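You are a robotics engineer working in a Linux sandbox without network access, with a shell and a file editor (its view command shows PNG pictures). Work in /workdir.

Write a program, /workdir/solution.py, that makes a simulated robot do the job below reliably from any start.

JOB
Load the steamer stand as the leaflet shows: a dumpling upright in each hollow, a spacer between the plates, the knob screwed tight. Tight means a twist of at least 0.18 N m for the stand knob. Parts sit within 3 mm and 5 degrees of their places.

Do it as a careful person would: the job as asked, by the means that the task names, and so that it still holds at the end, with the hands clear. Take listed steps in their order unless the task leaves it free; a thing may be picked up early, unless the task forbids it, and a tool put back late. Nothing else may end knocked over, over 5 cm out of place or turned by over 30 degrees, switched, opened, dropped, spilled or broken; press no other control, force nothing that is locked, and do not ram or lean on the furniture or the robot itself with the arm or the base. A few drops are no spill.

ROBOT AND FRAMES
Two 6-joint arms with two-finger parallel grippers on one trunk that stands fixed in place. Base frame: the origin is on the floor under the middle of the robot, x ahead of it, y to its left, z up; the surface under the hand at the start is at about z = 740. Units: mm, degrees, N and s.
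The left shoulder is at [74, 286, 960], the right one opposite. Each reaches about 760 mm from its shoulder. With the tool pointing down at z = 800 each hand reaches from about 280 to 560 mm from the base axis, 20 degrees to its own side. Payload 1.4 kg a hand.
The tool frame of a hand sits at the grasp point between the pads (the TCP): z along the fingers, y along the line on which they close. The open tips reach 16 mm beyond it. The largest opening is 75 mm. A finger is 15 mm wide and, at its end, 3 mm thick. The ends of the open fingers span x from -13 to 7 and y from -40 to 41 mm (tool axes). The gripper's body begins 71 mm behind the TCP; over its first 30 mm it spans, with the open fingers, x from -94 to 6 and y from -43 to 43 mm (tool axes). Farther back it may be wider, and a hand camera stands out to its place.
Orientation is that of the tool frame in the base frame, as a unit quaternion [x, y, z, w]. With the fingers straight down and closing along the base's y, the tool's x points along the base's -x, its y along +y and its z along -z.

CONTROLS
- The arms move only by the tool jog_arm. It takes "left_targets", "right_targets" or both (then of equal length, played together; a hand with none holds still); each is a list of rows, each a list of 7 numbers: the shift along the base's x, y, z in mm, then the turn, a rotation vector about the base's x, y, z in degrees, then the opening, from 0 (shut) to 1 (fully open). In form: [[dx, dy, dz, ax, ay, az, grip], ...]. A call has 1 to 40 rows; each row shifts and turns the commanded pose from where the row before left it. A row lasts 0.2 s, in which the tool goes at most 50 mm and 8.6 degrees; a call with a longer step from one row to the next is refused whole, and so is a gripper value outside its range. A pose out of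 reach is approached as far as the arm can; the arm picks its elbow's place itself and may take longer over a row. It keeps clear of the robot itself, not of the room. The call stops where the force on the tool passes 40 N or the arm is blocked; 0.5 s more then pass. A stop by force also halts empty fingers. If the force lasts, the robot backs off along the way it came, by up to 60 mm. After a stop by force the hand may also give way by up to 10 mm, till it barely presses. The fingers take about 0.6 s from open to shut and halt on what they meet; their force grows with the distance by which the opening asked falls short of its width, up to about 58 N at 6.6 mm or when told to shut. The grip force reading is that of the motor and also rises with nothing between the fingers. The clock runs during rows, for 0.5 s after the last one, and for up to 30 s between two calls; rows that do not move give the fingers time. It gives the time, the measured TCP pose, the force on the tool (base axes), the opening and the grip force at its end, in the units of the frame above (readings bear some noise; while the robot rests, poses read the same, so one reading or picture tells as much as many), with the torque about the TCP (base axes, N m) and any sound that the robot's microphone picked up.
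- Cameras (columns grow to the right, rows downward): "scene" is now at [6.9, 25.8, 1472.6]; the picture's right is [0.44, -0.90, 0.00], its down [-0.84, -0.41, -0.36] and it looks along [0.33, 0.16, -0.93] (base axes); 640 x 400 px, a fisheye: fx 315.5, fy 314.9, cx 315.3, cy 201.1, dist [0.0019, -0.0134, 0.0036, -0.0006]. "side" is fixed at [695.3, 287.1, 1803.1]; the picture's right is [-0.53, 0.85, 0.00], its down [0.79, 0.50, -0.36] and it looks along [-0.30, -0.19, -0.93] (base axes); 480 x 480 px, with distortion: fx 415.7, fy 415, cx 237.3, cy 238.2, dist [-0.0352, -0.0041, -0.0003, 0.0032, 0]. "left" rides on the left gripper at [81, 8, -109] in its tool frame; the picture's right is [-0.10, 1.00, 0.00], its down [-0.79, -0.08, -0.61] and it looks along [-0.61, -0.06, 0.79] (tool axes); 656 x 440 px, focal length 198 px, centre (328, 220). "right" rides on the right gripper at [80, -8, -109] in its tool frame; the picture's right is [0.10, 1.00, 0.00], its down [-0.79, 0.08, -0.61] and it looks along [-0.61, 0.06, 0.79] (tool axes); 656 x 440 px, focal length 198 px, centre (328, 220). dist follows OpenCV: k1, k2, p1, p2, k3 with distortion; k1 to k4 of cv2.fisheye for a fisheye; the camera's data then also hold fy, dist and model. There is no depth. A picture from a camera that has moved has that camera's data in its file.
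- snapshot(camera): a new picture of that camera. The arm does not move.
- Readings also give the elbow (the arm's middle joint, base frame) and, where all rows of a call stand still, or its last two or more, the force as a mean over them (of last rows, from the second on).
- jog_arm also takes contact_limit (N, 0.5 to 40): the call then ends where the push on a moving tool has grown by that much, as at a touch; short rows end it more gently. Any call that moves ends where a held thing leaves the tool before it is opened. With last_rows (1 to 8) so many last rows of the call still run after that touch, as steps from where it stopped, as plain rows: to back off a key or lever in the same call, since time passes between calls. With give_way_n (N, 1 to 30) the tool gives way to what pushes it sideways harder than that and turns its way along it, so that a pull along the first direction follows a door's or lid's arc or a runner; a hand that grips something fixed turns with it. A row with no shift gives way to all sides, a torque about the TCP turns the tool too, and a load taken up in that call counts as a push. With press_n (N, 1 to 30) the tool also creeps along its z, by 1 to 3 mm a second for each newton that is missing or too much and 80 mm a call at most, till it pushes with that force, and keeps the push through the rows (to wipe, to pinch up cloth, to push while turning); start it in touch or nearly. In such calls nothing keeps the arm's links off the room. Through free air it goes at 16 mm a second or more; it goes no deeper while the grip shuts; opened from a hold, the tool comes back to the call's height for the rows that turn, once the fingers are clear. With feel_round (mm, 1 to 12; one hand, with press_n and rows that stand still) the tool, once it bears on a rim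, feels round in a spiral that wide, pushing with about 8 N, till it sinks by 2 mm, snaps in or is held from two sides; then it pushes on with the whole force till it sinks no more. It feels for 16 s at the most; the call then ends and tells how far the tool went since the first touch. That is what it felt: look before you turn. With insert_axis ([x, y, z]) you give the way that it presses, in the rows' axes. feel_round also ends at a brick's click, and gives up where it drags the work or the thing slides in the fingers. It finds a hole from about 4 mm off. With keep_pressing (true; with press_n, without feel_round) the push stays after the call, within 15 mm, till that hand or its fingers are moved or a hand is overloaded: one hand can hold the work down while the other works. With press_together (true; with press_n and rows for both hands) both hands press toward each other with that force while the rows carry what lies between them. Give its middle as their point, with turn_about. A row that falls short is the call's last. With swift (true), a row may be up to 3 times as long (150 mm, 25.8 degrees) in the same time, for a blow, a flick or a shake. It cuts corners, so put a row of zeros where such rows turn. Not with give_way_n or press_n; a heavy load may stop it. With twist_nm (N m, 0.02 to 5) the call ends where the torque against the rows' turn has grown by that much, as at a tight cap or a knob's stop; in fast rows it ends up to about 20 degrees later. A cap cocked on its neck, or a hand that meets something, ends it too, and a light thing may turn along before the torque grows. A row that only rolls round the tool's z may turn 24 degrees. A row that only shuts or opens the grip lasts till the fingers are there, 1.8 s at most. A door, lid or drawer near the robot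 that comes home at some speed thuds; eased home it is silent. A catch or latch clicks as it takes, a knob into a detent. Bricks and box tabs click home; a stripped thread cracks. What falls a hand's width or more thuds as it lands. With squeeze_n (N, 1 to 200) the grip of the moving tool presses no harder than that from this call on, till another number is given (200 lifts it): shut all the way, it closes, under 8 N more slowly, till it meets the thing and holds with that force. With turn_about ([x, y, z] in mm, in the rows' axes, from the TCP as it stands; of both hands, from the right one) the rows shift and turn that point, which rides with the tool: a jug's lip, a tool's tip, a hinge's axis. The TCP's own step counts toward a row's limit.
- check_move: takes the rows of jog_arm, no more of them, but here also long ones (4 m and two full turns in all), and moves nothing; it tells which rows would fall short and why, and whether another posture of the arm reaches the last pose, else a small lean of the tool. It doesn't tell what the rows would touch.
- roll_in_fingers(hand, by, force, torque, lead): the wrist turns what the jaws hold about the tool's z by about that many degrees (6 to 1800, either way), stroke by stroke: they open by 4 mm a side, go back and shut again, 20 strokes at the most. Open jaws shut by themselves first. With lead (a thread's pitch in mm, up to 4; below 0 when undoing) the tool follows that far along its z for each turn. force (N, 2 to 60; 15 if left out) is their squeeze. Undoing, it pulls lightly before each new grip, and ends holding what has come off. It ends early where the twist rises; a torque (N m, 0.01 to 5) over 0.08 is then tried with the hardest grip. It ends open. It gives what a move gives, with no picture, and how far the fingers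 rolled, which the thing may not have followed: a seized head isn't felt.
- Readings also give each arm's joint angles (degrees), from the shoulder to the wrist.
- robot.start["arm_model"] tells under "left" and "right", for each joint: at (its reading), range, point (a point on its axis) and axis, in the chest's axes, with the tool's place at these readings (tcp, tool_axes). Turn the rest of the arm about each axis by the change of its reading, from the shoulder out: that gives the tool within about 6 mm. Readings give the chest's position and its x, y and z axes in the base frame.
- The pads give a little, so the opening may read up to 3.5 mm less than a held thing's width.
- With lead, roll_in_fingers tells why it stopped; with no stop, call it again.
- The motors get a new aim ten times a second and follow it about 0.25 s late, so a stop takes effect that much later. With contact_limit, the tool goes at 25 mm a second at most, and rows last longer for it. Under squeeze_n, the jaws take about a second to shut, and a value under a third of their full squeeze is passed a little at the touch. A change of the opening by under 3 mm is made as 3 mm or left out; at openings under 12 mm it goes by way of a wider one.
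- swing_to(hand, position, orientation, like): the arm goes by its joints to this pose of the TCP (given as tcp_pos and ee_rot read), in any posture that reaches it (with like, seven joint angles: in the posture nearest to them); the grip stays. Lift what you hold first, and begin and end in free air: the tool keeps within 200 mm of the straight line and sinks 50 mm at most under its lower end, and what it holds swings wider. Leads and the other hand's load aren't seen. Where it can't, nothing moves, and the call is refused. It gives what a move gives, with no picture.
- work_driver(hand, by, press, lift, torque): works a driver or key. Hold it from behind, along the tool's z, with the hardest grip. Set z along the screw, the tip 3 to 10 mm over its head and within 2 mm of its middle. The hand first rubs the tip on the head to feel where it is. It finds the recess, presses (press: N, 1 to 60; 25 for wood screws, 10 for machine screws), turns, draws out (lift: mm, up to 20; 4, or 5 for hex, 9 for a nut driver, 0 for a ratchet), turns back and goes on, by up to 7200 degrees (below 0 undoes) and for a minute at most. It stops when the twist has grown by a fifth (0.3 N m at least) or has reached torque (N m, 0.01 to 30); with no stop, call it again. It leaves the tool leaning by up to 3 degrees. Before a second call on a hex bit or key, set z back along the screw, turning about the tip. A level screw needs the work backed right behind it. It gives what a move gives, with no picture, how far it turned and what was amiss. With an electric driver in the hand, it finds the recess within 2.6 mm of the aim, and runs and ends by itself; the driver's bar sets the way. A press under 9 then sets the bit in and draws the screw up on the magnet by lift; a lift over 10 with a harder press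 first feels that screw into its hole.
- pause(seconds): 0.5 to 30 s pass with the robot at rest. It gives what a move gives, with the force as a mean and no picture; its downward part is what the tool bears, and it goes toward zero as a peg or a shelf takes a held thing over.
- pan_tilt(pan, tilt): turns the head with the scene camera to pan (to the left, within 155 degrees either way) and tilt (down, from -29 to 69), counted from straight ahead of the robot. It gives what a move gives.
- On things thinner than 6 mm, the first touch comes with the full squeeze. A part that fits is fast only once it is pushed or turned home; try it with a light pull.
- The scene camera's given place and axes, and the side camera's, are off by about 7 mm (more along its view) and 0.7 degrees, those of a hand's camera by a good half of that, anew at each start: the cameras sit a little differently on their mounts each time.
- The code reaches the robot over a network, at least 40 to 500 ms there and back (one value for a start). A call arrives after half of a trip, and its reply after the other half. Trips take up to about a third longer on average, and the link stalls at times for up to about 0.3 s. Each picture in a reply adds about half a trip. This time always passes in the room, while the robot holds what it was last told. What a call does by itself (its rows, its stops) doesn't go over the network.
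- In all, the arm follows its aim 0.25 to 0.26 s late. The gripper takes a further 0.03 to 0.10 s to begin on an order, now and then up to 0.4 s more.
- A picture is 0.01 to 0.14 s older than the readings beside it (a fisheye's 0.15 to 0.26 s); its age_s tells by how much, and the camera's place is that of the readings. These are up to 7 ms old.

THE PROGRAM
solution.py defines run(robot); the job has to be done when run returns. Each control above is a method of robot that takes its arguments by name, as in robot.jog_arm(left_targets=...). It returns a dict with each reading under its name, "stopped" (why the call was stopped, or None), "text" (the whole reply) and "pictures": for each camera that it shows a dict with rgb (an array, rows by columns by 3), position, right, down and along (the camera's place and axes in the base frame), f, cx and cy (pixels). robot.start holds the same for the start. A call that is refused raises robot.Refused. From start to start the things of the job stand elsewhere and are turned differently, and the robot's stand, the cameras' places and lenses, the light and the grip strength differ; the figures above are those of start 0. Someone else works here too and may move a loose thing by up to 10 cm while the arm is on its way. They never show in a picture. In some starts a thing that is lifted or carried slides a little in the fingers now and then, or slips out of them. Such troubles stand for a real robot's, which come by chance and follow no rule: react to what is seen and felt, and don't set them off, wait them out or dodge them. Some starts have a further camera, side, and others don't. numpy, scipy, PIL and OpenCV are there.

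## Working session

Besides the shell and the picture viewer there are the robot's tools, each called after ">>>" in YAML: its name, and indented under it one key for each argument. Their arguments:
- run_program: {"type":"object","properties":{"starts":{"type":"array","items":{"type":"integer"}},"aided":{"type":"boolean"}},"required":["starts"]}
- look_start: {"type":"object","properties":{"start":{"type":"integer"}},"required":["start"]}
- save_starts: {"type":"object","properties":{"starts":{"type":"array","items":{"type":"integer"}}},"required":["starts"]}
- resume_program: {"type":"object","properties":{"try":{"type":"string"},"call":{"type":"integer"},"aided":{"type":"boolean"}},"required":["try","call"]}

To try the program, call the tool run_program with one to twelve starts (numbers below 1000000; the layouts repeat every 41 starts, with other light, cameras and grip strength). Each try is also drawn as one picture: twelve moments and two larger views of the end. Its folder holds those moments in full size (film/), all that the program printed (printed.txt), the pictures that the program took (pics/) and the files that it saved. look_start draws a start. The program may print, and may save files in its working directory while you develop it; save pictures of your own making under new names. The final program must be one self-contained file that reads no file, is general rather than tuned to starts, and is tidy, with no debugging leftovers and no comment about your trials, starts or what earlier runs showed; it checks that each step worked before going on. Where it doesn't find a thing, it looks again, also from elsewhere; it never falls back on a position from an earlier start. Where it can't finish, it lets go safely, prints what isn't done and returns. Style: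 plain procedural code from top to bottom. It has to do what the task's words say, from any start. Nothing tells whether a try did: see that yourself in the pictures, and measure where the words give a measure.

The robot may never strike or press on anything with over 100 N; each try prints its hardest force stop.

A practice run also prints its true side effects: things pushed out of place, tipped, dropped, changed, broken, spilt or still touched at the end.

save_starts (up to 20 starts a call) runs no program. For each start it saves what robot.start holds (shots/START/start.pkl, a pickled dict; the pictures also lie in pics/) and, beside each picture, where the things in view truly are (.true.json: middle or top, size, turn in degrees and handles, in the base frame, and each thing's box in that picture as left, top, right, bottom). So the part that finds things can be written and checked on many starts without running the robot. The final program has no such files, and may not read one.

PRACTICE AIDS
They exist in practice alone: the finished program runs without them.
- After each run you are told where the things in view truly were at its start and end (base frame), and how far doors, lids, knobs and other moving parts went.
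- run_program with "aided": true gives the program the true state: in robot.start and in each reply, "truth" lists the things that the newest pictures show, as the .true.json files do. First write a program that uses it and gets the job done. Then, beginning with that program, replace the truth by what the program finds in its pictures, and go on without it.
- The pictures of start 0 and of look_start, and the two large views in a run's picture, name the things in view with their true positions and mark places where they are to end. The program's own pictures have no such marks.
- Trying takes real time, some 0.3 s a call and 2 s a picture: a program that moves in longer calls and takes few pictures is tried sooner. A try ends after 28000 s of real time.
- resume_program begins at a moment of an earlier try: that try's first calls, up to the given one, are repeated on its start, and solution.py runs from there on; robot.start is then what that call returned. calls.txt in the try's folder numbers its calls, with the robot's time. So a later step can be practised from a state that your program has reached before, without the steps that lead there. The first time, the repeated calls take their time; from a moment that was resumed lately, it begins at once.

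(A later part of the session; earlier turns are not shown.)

```bash
cd /workdir; cat src/p6_skills.py
```

```text
# ---------------------------------------------------------------- what is where

def in_tool(thing, tool):
    return new_thing(thing.kind, (thing.place - tool[0]) @ tool[1], tool[1].T @ thing.axes)


def in_room(load, tool):
    return new_thing(load.kind, tool[0] + tool[1] @ load.place, tool[1] @ load.axes)


def yaw_of(thing):
    return bearing(thing.axes[:, 0])


def stack(kind=None):
    """The parts that are in their places, from the bottom up."""
    return sorted((thing for thing in W.things if thing.done and kind in (None, thing.kind)), key=lambda thing: thing.place[2])


def loose(kind):
    return [thing for thing in obstacles() if thing.kind == kind and not thing.done]


def lies_on(plate, kind, place):
    return plate.kind == "plate" and kind in FALLEN and length((plate.place - place)[:2]) < RADIUS["plate"]


def astray():
    """Loose parts that lie on a plate."""
    return [thing for thing in obstacles() if not thing.done and any(lies_on(other, thing.kind, thing.place) for other in obstacles())]


def seat():
    """Where the next part comes to rest on the rod."""
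    return W.stand.place + UP * sum(HEIGHT[thing.kind] for thing in stack() if thing.kind in ("stand", "plate", "spacer"))


def rod_top():
    return W.stand.place + HEIGHT["rod"] * UP


def hollows():
    return on_thing(stack("plate")[-1], HOLLOWS)


def empty_hollows():
    return [n for n, base in enumerate(hollows()) if all(length(thing.place - base) > 10 for thing in stack("dumpling"))]


def sits_right(dumpling, within=2.6):
    return lean_of(dumpling) < 20 and length(hollows() - dumpling.place).min() < within


def held_things(view):
    arm = W.arms.get(view.camera)
    return [in_room(arm.load, view.tool)] if arm and arm.load else []


def in_the_way(view, kind, place, but=None):
    """What may hide a part at a place or blur its outline; of a plate that it lies on, only the hub."""
    level = support_height(kind, place)
    others = [other for other in with_rod(obstacles(but)) if other.place[2] + HEIGHT[other.kind] > level]
    return [new_thing("spacer", other.place + 4 * UP) if lies_on(other, kind, place) else other for other in others] + held_things(view)


def lose(thing):
    """Forget a part that is not where it was thought to be; it will be searched for."""
    W.things.remove(thing)
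    W.lost_at = thing.place


def spot(view, thing):
    """Refine where a loose thing is and which way up. Says whether the picture shows that."""
    others = in_the_way(view, thing.kind, waist_of(thing), thing)
    on_steel = thing.kind == "dumpling" and any(lies_on(other, thing.kind, thing.place) for other in obstacles())
    found, seen, fits = fit_outline(view, thing, SLIDING, others)
    good = seen > 0.3 and fits > 0.6 and not on_steel
    found, score = found if good else thing, 0
    if thing.kind == "plate" and good:
        found, score = fit_holes(view, found, SLIDING_AND_SPINNING, others)
        found, good = new_thing("plate", at_height(found.place, thing.place[2]), about(2, yaw_of(found))), score >= 8
    elif thing.kind == "dumpling":
        pleated, score = fit_pleats(view, found, square(6 if good else 9), others)
        found, good = (pleated, True) if score > PLEATED else (found, good and thing.sure and length(found.place - thing.place) < 5)
    elif thing.kind in FALLEN:
        good = good and thing.sure
    if not good and thing.kind in FALLEN:
        found = identify(view, thing.kind, waist_of(found), others)
        good = found is not None
    note("spot", thing.kind, good, good and (found.place, found.place - thing.place, round(lean_of(found))), "%.2f %.2f %.2f" % (seen, fits, score), "doubt %.2f" % view.doubt, vs_truth(found or thing))
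    if good:
        thing.place, thing.axes, thing.sure = found.place, found.axes, True
    return good


def spot_or_lose(view, thing):
    """Spot a part, from other sides if something is there that this picture does not show well. Says whether it did."""
    if spot(view, thing):
        return True
    pixels = project(view, waist_of(thing) + square(4, 2)[None])
    if thing.kind in FALLEN and sample((view.grades["table"] + view.grades["leaf"]).astype(np.float32), pixels, 0).mean() < 0.6:
        if any(spot(other, thing) for other in views_of(waist_of(thing))):
            return False
    lose(thing)
    W.mirages.append(thing)
    raise Trouble(f"the {thing.kind} is not where it was")


def spot_stand(view, search=6.0):
    """Refine where the stand is, by its top plate once it has one. Says whether that worked."""
    before, top = W.stand.place, (stack("plate") or [W.stand])[-1]
    above = [thing for thing in stack() if thing.place[2] >= top.place[2]]
    if top is W.stand:
        found, seen, fits = fit_outline(view, top, SLIDING, obstacles(top) + held_things(view))
        good = seen > 0.45 and fits > 0.55
        found = found if length(found.place - before) > 2.5 else top
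        note("stand", found.place - before, "%.2f %.2f" % (seen, fits), "doubt %.2f" % view.doubt, vs_truth(found))
    else:
        others = above[1:] + [new_thing("rod", before)] + held_things(view)
        found, holes = fit_holes(view, top, SLIDING_AND_SPINNING, others, search)
        good = holes >= 7
        note("stack", found.place - top.place, "%.1f" % (yaw_of(found) - yaw_of(top)), holes, "doubt %.2f" % view.doubt, vs_truth(found))
    if good:
        spin = about(2, yaw_of(found) - yaw_of(top))
        for thing in above:
            thing.place, thing.axes = before + spin @ (thing.place - before), spin @ thing.axes
        for thing in stack():
            thing.place = thing.place + (found.place - before) * [1, 1, 0]
    return good


def still_holds(arm):
    if arm.load.kind == "dumpling":
        return arm.pinch > 1.2
    return -4.5 < arm.width - HOLDS[arm.load.kind].width < 3


def check_load(arm, view):
    """Measure how the part sits in the fingers, where it may have slid down."""
    load, held = arm.load, in_room(arm.load, view.tool)
    if not still_holds(arm):
        raise Trouble(f"the {load.kind} has left the fingers")
    if load.kind == "plate":
        found, holes = fit_holes(view, held, 5 * np.eye(6), yaws=np.arange(-8, 9.0))
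        good = holes >= 8
        note("holes", holes)
    elif load.kind == "dumpling":
        across = view.tool[1][:, 1]
        shifts = np.array([down * UP + aside * across for down in np.arange(-15, 5, 0.5) for aside in (-1, 0, 1)])
        found, score = fit_pleats(view, held, shifts, squash=np.eye(3) - (1 - arm.width / 37) * np.outer(across, across))
        good = score > PLEATED
        note("pleats %.2f" % score)
    else:
        found, seen, fits = fit_outline(view, held, SINKING)
        good = seen > 0.15 and fits > 0.5
        note("outline %.2f %.2f" % (seen, fits))
    note("in hand", load.kind, good, found.place - held.place, turn_of(found.axes @ held.axes.T), arm.width, arm.pinch, vs_truth(held))
    if good and (load.kind == "plate" or abs(found.place - held.place)[2] > 2):
        found = in_tool(found, view.tool)
        load.place, load.axes = found.place, found.axes
    if load.kind == "plate" and not good:
        raise Trouble("the plate has shifted in the fingers")


# ---------------------------------------------------------------- taking and putting

def hover_over(arm, thing, load, heading):
    """Go over a part and look at it. Says whether it stands as the plan took it to."""
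    make_room_for(arm)
    jaws(arm, HOLDS[thing.kind].width + HOLDS[thing.kind].slack)
    place, axes = pose_for(load, thing.place, heading)
    travel(arm, place + HOVER * UP, axes)
    before = new_thing(thing.kind, thing.place, thing.axes)
    if not spot_or_lose(look(arm), thing):
        return False
    spin = wrap(yaw_of(thing) - yaw_of(before), 90) if thing.kind == "plate" else 0
    return length(thing.place - before.place) < 10 and thing.axes[:, 2] @ before.axes[:, 2] > 0.95 and abs(spin) < 4


def grip(arm, thing, load):
    """Shut the jaws on a part, which they centre between them."""
    jaws(arm, HOLDS[thing.kind].shut, HOLDS[thing.kind].squeeze)
    view = look(arm)
    arm.load = in_tool(thing, view.tool)
    note("grip", arm.load.place - load.place, arm.width, arm.pinch)
    arm.load.place[1], arm.load.tilt, arm.load.thing = load.place[1], load.tilt, thing
    check_load(arm, view)


def take(arm, thing, load, heading):
    place, axes = off_the_deck(*pose_for(load, thing.place, heading))
    come_down(arm, place, axes, (2.5, 2.2), load.place)
    grip(arm, thing, load)
    arm.bears = WEIGHT[thing.kind]
    glide(arm, place + HOVER * UP, axes, 0.3)
    check_load(arm, look(arm))


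def let_go(arm, base):
    thing, hold, held = arm.load.thing, HOLDS[arm.load.kind], in_room(arm.load, tool_pose(arm))
    thing.place, thing.axes = base, about(2, yaw_of(held))
    if arm.load.tilt is not None:
        axes = about(2, bearing(held.axes[:, 2])) @ about(1, FALLEN[thing.kind][0]) if lean_of(held) > 55 else np.eye(3)
        thing.place, thing.axes, thing.sure = resting(thing.kind, waist_of(held), axes).place, axes, False
    arm.load, arm.bears = None, 0.0
    jaws(arm, hold.width + hold.slack / 2)
    return thing


def lift_clear(arm, least=HOVER):
    """Lift the hand straight up, by the least height and on till it and its load are clear of everything."""
    place, axes = tool_pose(arm)
    places = place + np.arange(least, 200, 10)[:, None] * UP
    spare, gaps = clearance(arm, places, np.tile(axes, (len(places), 1, 1)), max(arm.opening, arm.width), obstacles(), arm.load)
    glide(arm, places[np.argmax(np.where(spare > 0.5, np.minimum(gaps, 14), -99))], axes, 0.3)


def put_down(arm, base, heading):
    """Put the part on the table or the leaf."""
    place, axes = pose_for(arm.load, base, heading)
    travel(arm, place + HOVER * UP, axes)
    check_load(arm, look(arm))
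    glide(arm, *pose_for(arm.load, base + 8 * UP, heading))
    touch_down(arm, *pose_for(arm.load, base, heading))
    thing = let_go(arm, base)
    lift_clear(arm)
    spot_or_lose(look(arm), thing)


def look_at_stand(arm, place, axes):
    """Find the stand from beside a pose over it, where the load does not hide it."""
    target = on_thing(stack("plate")[-1], STEAM_HOLES) if stack("plate") else on_thing(W.stand, CLOUDS["stand"][:72:3])
    offsets = [[way, out, 0, 0, tilt] for way in range(-32, 33, 8) for out in (0, -70, 50) for tilt in (0, 15)]
    places, attitudes = node_poses(arm, as_node(arm, place, axes) + offsets)
    spare, gaps = clearance(arm, places, attitudes, arm.width, obstacles(), arm.load)
    options = []
    for n in np.flatnonzero((spare > 3) & (gaps > 12)):
        view = Record(**{**vars(arm.view), "tool": (places[n], attitudes[n]), "width": arm.width})
        view.place, view.axes = lens_pose(arm, arm.errors, *view.tool)
        share = sample(in_sight(view, held_things(view)), project(view, target)[None], 0).mean()
        detour = length(places[n] - place) + length(places[n] - tool_pose(arm)[0])
        options.append((0.5 * detour + 3 * offsets[n][4] - 700 * min(share, 0.85), n))
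    for _, n in sorted(options)[:10:3]:
        with suppress(NoWay):
            travel(arm, places[n], attitudes[n])
            view = look(arm)
            if arm.load:
                check_load(arm, view)
            if spot_stand(view):
                return
    W.stand_lost, W.lost_at = True, W.stand.place
    raise Trouble("the stand is not where it was")


def onto_rod(arm, heading):
    """Lower the held part over the rod's end."""
    def pose(up):
        return pose_for(arm.load, rod_top() + up * UP, heading)

    look_at_stand(arm, *pose(22))
    travel(arm, *pose(22))
    check_load(arm, look(arm))
    come_down(arm, *pose(5), (1.2, 4), arm.load.place)
    glide(arm, *pose(-11), 0.1, False)
    view = look(arm)
    check_load(arm, view)
    depth = rod_top()[2] - in_room(arm.load, view.tool).place[2]
    note("entered %.1f" % depth, miss_of(arm, *pose(-11)), arm.force)
    if depth < 3.5:
        raise Trouble(f"the {arm.load.kind} has missed the rod")


def thread_on(arm, heading, yaw=None):
    """Lower a spacer, or a plate with its hollows turned to yaw, down the rod."""
    onto_rod(arm, heading)
    base = seat()
    if yaw is not None:
        heading += wrap(yaw - yaw_of(in_room(arm.load, pose_for(arm.load, base, heading))), 90)
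    glide(arm, *pose_for(arm.load, base + 6 * UP, heading), 0.25, False)
    touch_down(arm, *pose_for(arm.load, base, heading))
    let_go(arm, base).done = True
    leave_rod(arm)


def leave_rod(arm):
    lift_clear(arm, max(HOVER, rod_top()[2] + 20 - tool_pose(arm)[0][2]))
    if not spot_stand(look(arm)):
        look_at_stand(arm, *tool_pose(arm))


def nest(arm, number, heading):
    """Set a dumpling into a hollow of the top plate."""
    def pose(up):
        return off_the_deck(*pose_for(arm.load, hollows()[number] + up * UP, heading))

    travel(arm, *pose(HOVER))
    view = look(arm)
    check_load(arm, view)
    if not spot_stand(view):
        look_at_stand(arm, *pose(HOVER + 40))
        travel(arm, *pose(HOVER))
    come_down(arm, *pose(2.0), (1.4, 1.8), arm.load.place)
    dumpling = let_go(arm, hollows()[number])
    lift_clear(arm)
    view = look(arm)
    spot_stand(view)
    dumpling.place, dumpling.sure = hollows()[number], False
    spot_or_lose(view, dumpling)
    note("NESTED", dumpling.place - hollows()[number], vs_truth(dumpling))
    dumpling.done = sits_right(dumpling)
    if not dumpling.done:
        raise Trouble("the dumpling does not sit right in its hollow")


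# ---------------------------------------------------------------- screwing

PITCH, THREAD_LENGTH, TIGHT = 1.25, 7.0, 0.38  # the twist read for tight leaves room for the joints' friction


def stroke_range(arm, load):
    """The first and last heading of the longest clockwise stroke that the arm can give the knob."""
    headings = bearing(W.stand.place - arm.foot) + np.arange(120, -121, -5.0)
    solids = [thing for thing in obstacles() if thing.kind != "knob"]
    spare = spare_angle(arm, motor_angles(arm, *pose_for(load, seat(), headings)))
    good = (spare > 5) & np.isfinite(heading_costs(arm, load, seat(), 30, HOLDS["knob"].slack, solids, headings))
    runs = [run[good[run]] for run in np.split(np.arange(len(good)), np.flatnonzero(np.diff(good)) + 1)]
    run = max(runs, key=len)
    return (headings[run[0]], headings[run[-1]]) if len(run) else (0.0, 0.0)


def stroke(arm, first, last):
    """Turn the gripped knob, in ever smaller steps as it nears its seat. Says whether it is tight.

    The hand presses down meanwhile: only its friction on the table keeps the stand from turning along.
    """
    heading, twist = first, 0.0
    base = in_room(arm.load, tool_pose(arm)).place
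    arm.bears = -2.2 if W.turned else -1.0
    while heading > last and twist < TIGHT:
        step = min(12 if twist > 0.13 else 28 if W.turned > 1500 else 80, heading - last)
        heading, W.turned = heading - step, W.turned + step
        glide(arm, *pose_for(arm.load, at_height(W.stand.place, base[2]), heading), 1.2 if step > 30 else 0.7, False)
        twist = arm.torque[2]
        note("turn %d" % W.turned, in_room(arm.load, tool_pose(arm)).place - seat(), arm.force, arm.torque)
    arm.bears = 0.0
    glide(arm, *pose_for(arm.load, at_height(W.stand.place, base[2]), heading + 10 * twist), 0.7, False)
    return twist >= TIGHT


def screw_tight(arm, load):
    """Screw the knob down, stroke by stroke."""
    knob, (first, last) = stack("knob")[0], stroke_range(arm, load)

    def base():
        return seat() + max(THREAD_LENGTH - PITCH * W.turned / 360, 0) * UP

    while W.turned < 3600:
        if not arm.load:
            spot_stand(look(arm))
            glide(arm, *pose_for(load, base() + 2 * UP, first))
            knob.place = base()
            grip(arm, knob, load)
        tight = stroke(arm, first + wrap(bearing(tool_pose(arm)[1][:, 1]) - 90 - first), last)
        let_go(arm, base())
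        jaws(arm, HOLDS["knob"].width + HOLDS["knob"].slack)
        if tight:
            break
        headings = np.linspace(last, first - 8, 60)
        follow(arm, through(arm, *pose_for(load, base() + 2 * UP, headings)), 1.4)
    lift_clear(arm, 20)
    view = look(arm)
    spot_stand(view)
    found, seen, fits = fit_outline(view, new_thing("knob", seat()), SINKING)
    note("KNOB", found.place - seat(), "%.2f %.2f" % (seen, fits), W.turned, vs_truth(found))
    if not tight:
        raise Trouble("the knob turns without getting tight")
    if fits > 0.5 and found.place[2] > seat()[2] + 3.5:
        raise Trouble("the knob jams above the top plate")
    W.tight = True
```

```bash
cd /workdir; cat src/p7_job.py
```

```text
# ---------------------------------------------------------------- planning a transfer

def ways_to_put(kind, base, rise):
    """Every arm and hold that can lower such a part onto base, with the cost of each heading."""
    ways, solids = [], [thing for thing in obstacles() if thing not in astray()]
    for arm in W.arms.values():
        for rank, tilt in enumerate(HOLDS[kind].tilts):
            load = ideal_load(kind, tilt)
            costs = heading_costs(arm, load, base, rise, HOLDS[kind].slack / 2, solids) + HOLDS[kind].reluctance * rank
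            if np.isfinite(costs.min()):
                ways.append(Record(arm=arm, load=load, costs=costs))
    return ways


def ways_to_screw():
    """Every arm and hold that gives the knob long strokes; it is put on where a stroke begins."""
    ways = []
    for arm in W.arms.values():
        for rank, tilt in enumerate(HOLDS["knob"].tilts[:4]):
            load = ideal_load("knob", tilt)
            first, last = stroke_range(arm, load)
            if first - last > 80:
                costs = np.where(abs(wrap(HEADINGS - first + 10)) <= 5, 1200 / (first - last) + 0.2 * rank, np.inf)
                ways.append(Record(arm=arm, load=load, costs=costs))
    return ways


def best_transfer(thing, ways, yaw=None):
    """The cheapest way that can also pick the thing up, with the heading for that; or None."""
    best = None
    for way in sorted(ways, key=lambda way: way.costs.min()):
        if best and way.costs.min() + 3.8 > best.cost:
            break
        spin = 0 if yaw is None else wrap(yaw - yaw_of(thing), 90)
        picks = heading_costs(way.arm, way.load, thing.place, HOVER, HOLDS[thing.kind].slack, obstacles(thing), HEADINGS - spin)
        total = picks[:, None] + way.costs + abs(wrap(HEADINGS[:, None] - HEADINGS)) / 400
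        if yaw is not None:
            total[(HEADINGS[:, None] - HEADINGS) % 90 != 0] = np.inf
        if np.isfinite(total.min()) and (best is None or total.min() < best.cost):
            best = Record(**vars(way), cost=total.min(), thing=thing, pick=HEADINGS[np.argmin(total.min(1))] - spin)
    return best


def best_heading(arm, base, rise, yaw=None):
    """The handiest heading for lowering the part that is held onto base."""
    headings = HEADINGS
    if yaw is not None:
        headings = yaw - yaw_of(in_room(arm.load, pose_for(arm.load, base, 0.0))) + np.arange(0, 360, 90)
    now = bearing(tool_pose(arm)[1][:, 1]) - 90
    costs = heading_costs(arm, arm.load, base, rise, HOLDS[arm.load.kind].slack / 2, obstacles(), headings)
    if not np.isfinite(costs.min()):
        raise Trouble(f"the {arm.load.kind} cannot be put in its place as it is held")
    return headings[np.argmin(costs + abs(wrap(headings - now)) / 400)]


def reach_costs(arm, load, bases):
    """How awkward it is for the joints alone to take a part from each of these places."""
    headings = bearing(bases - arm.foot)[:, None] + np.arange(-90, 91, 30)
    places, axes = pose_for(load, bases[:, None], headings)
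    spare = np.minimum(*(spare_angle(arm, motor_angles(arm, places + up * UP, axes)) for up in (0, HOVER))).max(1)
    return np.where(spare > 3, 60 / np.clip(spare, 3, 25), np.inf)


def free_places(thing):
    """Where a part could be put, and what speaks against each place; dumplings belong on the leaf."""
    step = 2 if thing.kind == "stand" else 4
    places = PLAN[::step, ::step].reshape(-1, 3)
    on_leaf = plan_value(W.room_on_leaf, places) * (thing.kind == "dumpling")
    room = np.maximum(plan_value(W.room_on_table, places), on_leaf) - RADIUS[thing.kind]
    for other in obstacles(thing):
        radii = sum(RADIUS["plate" if kind == "stand" else kind] for kind in (thing.kind, other.kind))
        room = np.minimum(room, length((places - other.place)[:, :2]) - radii)
    costs = 2.5 * ramp(room, 40, 12) + 12 * (on_leaf <= 0) * (thing.kind == "dumpling")
    return (places + 4 * UP * (on_leaf > 0)[:, None])[room > 10], costs[room > 10]


def bases_at(places, load):
    """Where a load's base is as it touches down at these places."""
    return places if load.tilt is None else places - UP * (CLOUDS[load.kind] @ (attitude(0, load.tilt) @ load.axes)[2]).min()


def best_put(arm, load, thing, places, costs, then=None):
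    """The cheapest of the most promising places, as cost, base and heading. A hold that has to work there next is given as load and turn."""
    best, bases, costs = (np.inf, None, None), bases_at(places, load), costs.copy()
    for _ in range(24):
        n = np.argmin(costs)
        if not costs[n] + 3.8 < best[0]:
            break
        puts = sum(heading_costs(arm, hold, bases[n], HOVER, HOLDS[thing.kind].slack, obstacles(thing), HEADINGS + turned)
                   for hold, turned in [(load, 0)] + ([then] if then else []))
        best = min(best, (costs[n] + puts.min(), bases[n], HEADINGS[np.argmin(puts)]), key=lambda option: option[0])
        costs[length(places - places[n]) < (20 if np.isfinite(puts.min()) else 35)] = np.inf
    return best


def shift_thing(thing, places, wishes):
    """Move a loose part to one of these places; wishes gives the cost of each."""
    options = []
    for arm in W.arms.values():
        for rank, tilt in enumerate(HOLDS[thing.kind].tilts):
            load = ideal_load(thing.kind, tilt)
            picks = heading_costs(arm, load, thing.place, HOVER, HOLDS[thing.kind].slack, obstacles(thing))
            if np.isfinite(picks.min()):
                costs = wishes + reach_costs(arm, load, places) + picks.min() + 0.3 * HOLDS[thing.kind].reluctance * rank
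                options.append((costs, arm, load, HEADINGS[np.argmin(picks)]))
    best = None
    for costs, arm, load, pick in sorted(options, key=lambda option: option[0].min()):
        if best is None or costs.min() + 3.8 < best[0]:
            cost, place, put = best_put(arm, load, thing, places, costs)
            if np.isfinite(cost) and (best is None or cost < best[0]):
                best = cost, arm, load, pick, place, put
    if best is None:
        raise Trouble(f"neither arm can move the {thing.kind}")
    _, arm, load, pick, place, put = best
    note("SHIFT", thing.kind, thing.place, "->", place, arm.name, "tilt %.0f" % tilt_of(load), pick, put, "cost %.1f" % best[0])
    if hover_over(arm, thing, load, pick):
        take(arm, thing, load, pick)
        put_down(arm, place, put)


def set_aside(arm):
    """Put what the hand holds down on a free place nearby."""
    places, cramped = free_places(arm.load.thing)
    costs = cramped + reach_costs(arm, arm.load, bases_at(places, arm.load)) + length(places - tool_pose(arm)[0]) / 150
    cost, base, heading = best_put(arm, arm.load, arm.load.thing, places, costs)
    if not np.isfinite(cost):
        raise Trouble(f"there is no place to put the {arm.load.kind} down")
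    arm.load.thing.sure = False
    put_down(arm, base, heading)


def set_upright(thing):
    """Pitch a fallen part up by a right angle, from where it rights itself; or first lay it so that the hand can."""
    places, cramped = free_places(thing)
    lean, pointing = lean_of(thing), bearing(thing.axes[:, 2])
    alike = HEADINGS[::3] if lean > 150 else [0, 180] if thing.kind == "spacer" else [0]
    twins = [(way, resting(thing.kind, waist_of(thing), about(2, way) @ about(1, lean))) for way in pointing + np.array(alike)]
    for first, last, side in [(50, -40, 180), (-40, 50, 0)] + [(tilt, tilt, side) for tilt in (0, 25, 45) for side in (0, 180)]:
        for arm in sorted(W.arms.values(), key=lambda arm: length(thing.place - arm.foot)):
            load = fallen_load(twins[0][1], twins[0][0] + side, first)
            picks = [heading_costs(arm, load, twin.place, HOVER, HOLDS[thing.kind].slack, obstacles(thing), np.array([way + side]))[0] for way, twin in twins]
            if not np.isfinite(min(picks)):
                continue
            way, twin = twins[np.argmin(picks)]
            pitched = Record(**{**vars(load), "tilt": last})
            then = (fallen_load(twin, way + 180, 50), 180 - side) if first == last else None
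            costs = cramped / 2 + reach_costs(arm, pitched, bases_at(places, pitched)) + length(places - thing.place) / 150
            cost, base, heading = best_put(arm, pitched, thing, places, costs, then)
            if np.isfinite(cost):
                note("UPRIGHT", thing.kind, thing.place, lean, way, "->", base, arm.name, first, last, side, heading, "cost %.1f %.1f" % (min(picks), cost))
                thing.place, thing.axes = twin.place, twin.axes
                if hover_over(arm, thing, load, way + side):
                    take(arm, thing, load, way + side)
                    arm.load.tilt = last
                    put_down(arm, bases_at(at_height(base, support_height(thing.kind, base)), arm.load), heading)
                return
    raise Trouble(f"neither arm can set the fallen {thing.kind} upright")


def bring_nearer(thing, ways):
    """Stand a part where one of these ways can pick it up."""
    places, cramped = free_places(thing)
    wishes = np.min([np.minimum(reach_costs(way.arm, way.load, places), length(places - way.arm.foot) / 10) + way.costs.min() for way in ways], 0)
    away = length(places - thing.place)
    shift_thing(thing, places, wishes + cramped + away / 300 + 99 * (away < 30))


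def fetch(kind, ways, yaw=None):
    """Pick up the handiest part of a kind, after bringing one within reach if need be. Returns the arm."""
    for arm in W.arms.values():
        if arm.load and arm.load.kind == kind and arm.load.tilt is None:
            return arm
        if arm.load:
            set_aside(arm)
    if not ways:
        raise Trouble(f"neither arm can put the {kind} in its place")
    for _ in range(10):
        urgent = [thing for thing in loose(kind) if thing in astray() or lean_of(thing) > 20 or not thing.sure]
        things = sorted(urgent or loose(kind), key=lambda thing: (lean_of(thing) < 20, length(thing.place - W.stand.place)))
        if not things:
            raise Trouble(f"no {kind} has been found")
        if lean_of(things[0]) > 20:
            set_upright(things[0])
            continue
        plans = [plan for plan in (best_transfer(thing, ways, yaw) for thing in things[:4]) if plan]
        plan = min(plans, key=lambda plan: plan.cost + things.index(plan.thing) / 2, default=None)
        if plan is None or plan.cost > min(way.costs.min() for way in ways) + 16:
            bring_nearer(things[0], ways)
            continue
        note("FETCH", kind, plan.thing.place, plan.arm.name, "tilt %.0f" % tilt_of(plan.load), "pick %.0f" % plan.pick, "cost %.1f" % plan.cost)
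        if hover_over(plan.arm, plan.thing, plan.load, plan.pick):
            take(plan.arm, plan.thing, plan.load, plan.pick)
            return plan.arm
    raise Trouble(f"no {kind} could be brought within reach")


# ---------------------------------------------------------------- the steps of the job

def stand_cost(places):
    near, far = np.sort([length((places - arm.foot)[..., :2]) for arm in W.arms.values()], 0)
    return np.maximum(near - 365, 0) / 5 + np.maximum(310 - near, 0) / 5 + np.maximum(far - 400, 0) / 40


def place_stand():
    """Move the stand to where the arms can work from above its rod."""
    if "stand" in missing():
        raise Trouble("the stand has not been found")
    empty_hands()
    places, cramped = free_places(W.stand)
    wishes = stand_cost(places) + cramped + length(places - W.stand.place) / 100
    if stand_cost(W.stand.place) > wishes.min() + 2 + W.stand_moves:
        W.stand_moves += 1
        shift_thing(W.stand, places, wishes)
    else:
        W.stand.done = True


def add_plate():
    near = min(W.arms.values(), key=lambda arm: length(W.stand.place - arm.foot))
    yaw = yaw_of(stack("plate")[0]) if stack("plate") else bearing(W.stand.place - near.foot)
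    rise = (rod_top() - seat())[2] + 22
    arm = fetch("plate", ways_to_put("plate", seat(), rise), yaw)
    thread_on(arm, best_heading(arm, seat(), rise, yaw), yaw)


def twist_of_top_plate():
    return wrap(yaw_of(stack("plate")[0]) - yaw_of(stack("plate")[-1]), 90)


def turn_plate():
    """Turn the empty top plate on the rod till its hollows lie over those of the first."""
    plate, twist = stack("plate")[-1], twist_of_top_plate()
    rise, load, solids = rod_top()[2] - plate.place[2] + 22, ideal_load("plate", HOLDS["plate"].tilts[0]), obstacles(plate)
    costs = {name: sum(heading_costs(arm, load, plate.place, rise, HOLDS["plate"].slack, solids, HEADINGS + turned) for turned in (0, twist))
             for name, arm in W.arms.items()}
    arm = W.arms[min(costs, key=lambda name: costs[name].min())]
    if not np.isfinite(costs[arm.name].min()):
        raise Trouble("neither arm can turn the top plate")
    heading = HEADINGS[np.argmin(costs[arm.name])]
    make_room_for(arm)
    jaws(arm, HOLDS["plate"].width + HOLDS["plate"].slack)
    travel(arm, *pose_for(load, plate.place + rise * UP, heading))
    spot_stand(look(arm))
    glide(arm, *pose_for(load, plate.place + 14 * UP, heading))
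    come_down(arm, *pose_for(load, plate.place, heading), (2.5, 2.2), load.place)
    grip(arm, plate, load)
    glide(arm, *pose_for(load, plate.place + UP, heading + twist), 0.3, False)
    let_go(arm, plate.place)
    leave_rod(arm)


def add_spacer():
    rise = (rod_top() - seat())[2] + 22
    arm = fetch("spacer", ways_to_put("spacer", seat(), rise))
    thread_on(arm, best_heading(arm, seat(), rise))


def add_dumpling():
    number = empty_hollows()[0]
    arm = fetch("dumpling", ways_to_put("dumpling", hollows()[number], HOVER))
    nest(arm, number, best_heading(arm, hollows()[number], HOVER))


def add_knob():
    arm = fetch("knob", ways_to_screw())
    onto_rod(arm, stroke_range(arm, arm.load)[0])
    knob = arm.load.thing
    knob.place, knob.done, W.turned = seat() + THREAD_LENGTH * UP, True, 0.0
    screw_tight(arm, ideal_load("knob", tilt_of(arm.load)))


def tighten_knob():
    """Take up the screwing again with the knob already on the rod."""
    way = min(ways_to_screw(), key=lambda way: way.costs.min(), default=None)
    if way is None:
        raise Trouble("neither arm can turn the knob")
    make_room_for(way.arm)
    jaws(way.arm, HOLDS["knob"].width + HOLDS["knob"].slack)
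    place, axes = pose_for(way.load, stack("knob")[0].place, stroke_range(way.arm, way.load)[0])
    travel(way.arm, place + 30 * UP, axes)
    screw_tight(way.arm, way.load)


def next_kind():
    """The kind of part that the leaflet asks for next; None once all are on."""
    plates, spacers = len(stack("plate")), len(stack("spacer"))
    if not stack("stand"):
        return "stand"
    if plates and empty_hollows():
        return "dumpling"
    if plates < COUNT["plate"]:
        return "plate" if plates == spacers else "spacer"
    return None if stack("knob") else "knob"


def next_step():
    """What is to be done next; None when all is done."""
    if stack("plate") and len(empty_hollows()) == 4 and abs(twist_of_top_plate()) > 3.5:
        return turn_plate
    steps = {"stand": place_stand, "plate": add_plate, "dumpling": add_dumpling, "spacer": add_spacer, "knob": add_knob}
    return steps[next_kind()] if next_kind() else None if W.tight else tighten_knob


# ---------------------------------------------------------------- searching and recovering

def missing():
    return [kind for kind in COUNT if sum(thing.kind == kind for thing in W.things) < COUNT[kind]]


def welcome(found):
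    """Take in a part that a search has turned up, unless it cannot be there."""
    level = support_height(found.kind, found.place)
    others = [other for other in obstacles() if other.place[2] + HEIGHT[other.kind] > level and not lies_on(other, found.kind, found.place)]
    apart = all(length((waist_of(found) - waist_of(other))[:2]) > 0.8 * (RADIUS[found.kind] + RADIUS[other.kind]) for other in others)
    mirage = sum(other.kind == found.kind and length(other.place - found.place) < 12 for other in W.mirages) > 2
    if found.kind in missing() and apart and not mirage and plan_value(W.on_table, found.place):
        found.sure = found.sure or not W.surveyed
        W.things.append(found)
        W.stand = found if found.kind == "stand" else W.stand
        note("found", found.kind, found.place, lean_of(found), vs_truth(found))


def search_rod(view, kind):
    """Take in a part that has slipped from the fingers and down the rod."""
    guess = new_thing(kind, seat() + THREAD_LENGTH * UP * (kind == "knob"))
    if kind == "plate":
        found, holes = fit_holes(view, guess, SLIDING_AND_SPINNING, [new_thing("rod", W.stand.place)])
        guess.axes, guess.done = about(2, yaw_of(found)), holes >= 9
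    else:
        found, seen, fits = fit_outline(view, guess, SINKING)
        guess.done = seen > 0.4 and fits > 0.6 and length(found.place - guess.place) < 5
    note("on the rod?", kind, guess.done, found.place - guess.place, vs_truth(guess))
    if guess.done:
        W.things.append(guess)


def search_plate(view, plate):
    """Take in the small parts that lie on a plate."""
    for kind in set(missing()) & set(FALLEN):
        others = in_the_way(view, kind, plate.place)
        if kind == "dumpling":
            candidates = [scan_for_dumpling(view, plate, others)]
        else:
            candidates = [identify(view, kind, found.place, others) for found in find_shapes(view, kind, plate.place, 70, others, plate.place[2] + 7)[:2]]
        for found in candidates:
            if found and lies_on(plate, kind, found.place):
                found.sure = True
                welcome(found)


def search_view(view):
    """Take in the missing parts that a picture shows."""
    def close_to(place):
        offset = place - view.place
        return view.camera in HANDS and length(offset) < 330 and unit(offset) @ view.axes[:, 2] > 0.65

    if stack("stand") and not W.stand_lost and close_to(seat()):
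        if next_kind() in ("plate", "spacer", "knob") and next_kind() in missing() and length((W.lost_at - seat())[:2]) < 30:
            search_rod(view, next_kind())
    for plate in stack("plate")[-1:] * (not W.stand_lost) + loose("plate"):
        if close_to(plate.place):
            search_plate(view, plate)
            if plate.done and not W.stand_lost:
                for dumpling in [thing for thing in obstacles() if thing.kind == "dumpling" and thing.place[2] > plate.place[2] and lies_on(plate, "dumpling", thing.place)]:
                    if spot(view, dumpling):
                        dumpling.done = sits_right(dumpling, 3.5 if dumpling.done else 2.6)
    for kind in missing():
        for found in find_shapes(view, kind, (450, 100), 600, obstacles() + held_things(view) if W.surveyed else ()):
            welcome(found)
    if W.stand_lost:
        top = (stack("plate") or [W.stand])[-1]
        others = [thing for thing in obstacles() if not thing.done] + held_things(view)
        for found in find_shapes(view, top.kind, top.place, 130, others, top.place[2])[:1]:
            shift = found.place - top.place
            for thing in stack():
                thing.place = thing.place + shift
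            W.stand_lost, W.stand.done = False, top is not W.stand
            note("found the stand", shift, view.camera)


def search_views():
    """Pictures for a search: with the hands as they are, with the head, of each plate, then from all round."""
    for arm in W.arms.values():
        if not parked(arm):
            yield look(arm)
    plates = sorted(stack("plate")[-1:] + loose("plate"), key=lambda plate: length((plate.place - W.lost_at)[:2]))
    if stack("stand") and not W.stand_lost and length((W.lost_at - seat())[:2]) < 110:
        yield from islice(views_of(seat()), 2)
    make_room_for(None)
    yield head_view(10, 55)
    for plate in plates if set(missing()) & set(FALLEN) else ():
        yield from islice(views_of(plate.place + DECK * UP), 3)
    make_room_for(None)
    yield head_view(-15, 62)
    yield head_view(35, 62)
    stations = [(arm, *survey_pose(arm, *station)) for arm in W.arms.values() for station in SURVEY]
    for arm, place, axes in sorted(stations, key=lambda station: (length(station[0].foot - W.lost_at), length(station[1] - W.lost_at))):
        make_room_for(arm)
        with suppress(NoWay):
            travel(arm, place + 25 * UP, axes)
            yield look(arm)


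def search():
    views = search_views()
    while (missing() or W.stand_lost) and (view := next(views, None)):
        search_view(view)
    if W.stand_lost:
        raise Trouble("the search has not found the stand")


def clear_hands():
    """After a step has failed: let go of what is in its place or has left the fingers, and lift the hands clear."""
    for arm in W.arms.values():
        if arm.load and arm.load.thing.done:
            let_go(arm, arm.load.thing.place)
        elif arm.load and not still_holds(arm):
            arm.load.thing.place = in_room(arm.load, tool_pose(arm)).place
            lose(arm.load.thing)
            arm.load, arm.bears = None, 0.0
        if arm.shut and not arm.load:
            jaws(arm, min(max(arm.width + 14, 36), JAW_SPAN))
        if not parked(arm):
            lift_clear(arm, 0)


def empty_hands():
    for arm in W.arms.values():
        if arm.load:
            set_aside(arm)


def work():
    """Take the steps in their order; after one that fails, find out how things lie and go on from there."""
    failures = in_a_row = 0
    while in_a_row or next_step():
        checkpoint()
        try:
            if in_a_row:
                clear_hands()
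                search()
                if in_a_row % 2 == 0:
                    empty_hands()
            if next_step():
                next_step()()
            in_a_row = 0
        except Trouble as trouble:
            failures, in_a_row = failures + 1, in_a_row + 1
            if in_a_row > 8 or failures > 50:
                raise
            print(f"Trying again: {trouble}.")


def wake(robot):
    vars(W).clear()
    vars(W).update(robot=robot, random=np.random.default_rng(0), arms={name: new_arm(name, robot.start) for name in HANDS},
                   lean=np.zeros(3), fit=np.zeros(79), sightings={name: [] for name in HANDS},
                   map_places=np.zeros((0, 2)), map_looks=np.zeros((0, 128), np.float32), things=[], mirages=[], surveyed=False,
                   stand=None, stand_moves=0, stand_lost=False, lost_at=np.array([450, 100, TABLE]), turned=0.0, tight=False)


def survey():
    """Map the table and find the parts."""
    view = head_view()
    map_fixtures(view)
    search_view(view)
    W.surveyed = True
    search()


def run(robot):
    wake(robot)
    try:
        calibrate()
        survey()
        work()
        print("The steamer stand is loaded and its knob is tight.")
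    except Trouble as trouble:
        left = [f"{COUNT[kind] - len(stack(kind))} x {kind}" for kind in list(COUNT)[1:] if len(stack(kind)) < COUNT[kind]]
        print(f"Giving up: {trouble}. Not done: {', '.join(left + ['tightening the knob'])}.")
    if W.surveyed:
        for wind_down in (clear_hands, empty_hands, lambda: make_room_for(None)):
            with suppress(Trouble):
                wind_down()
```

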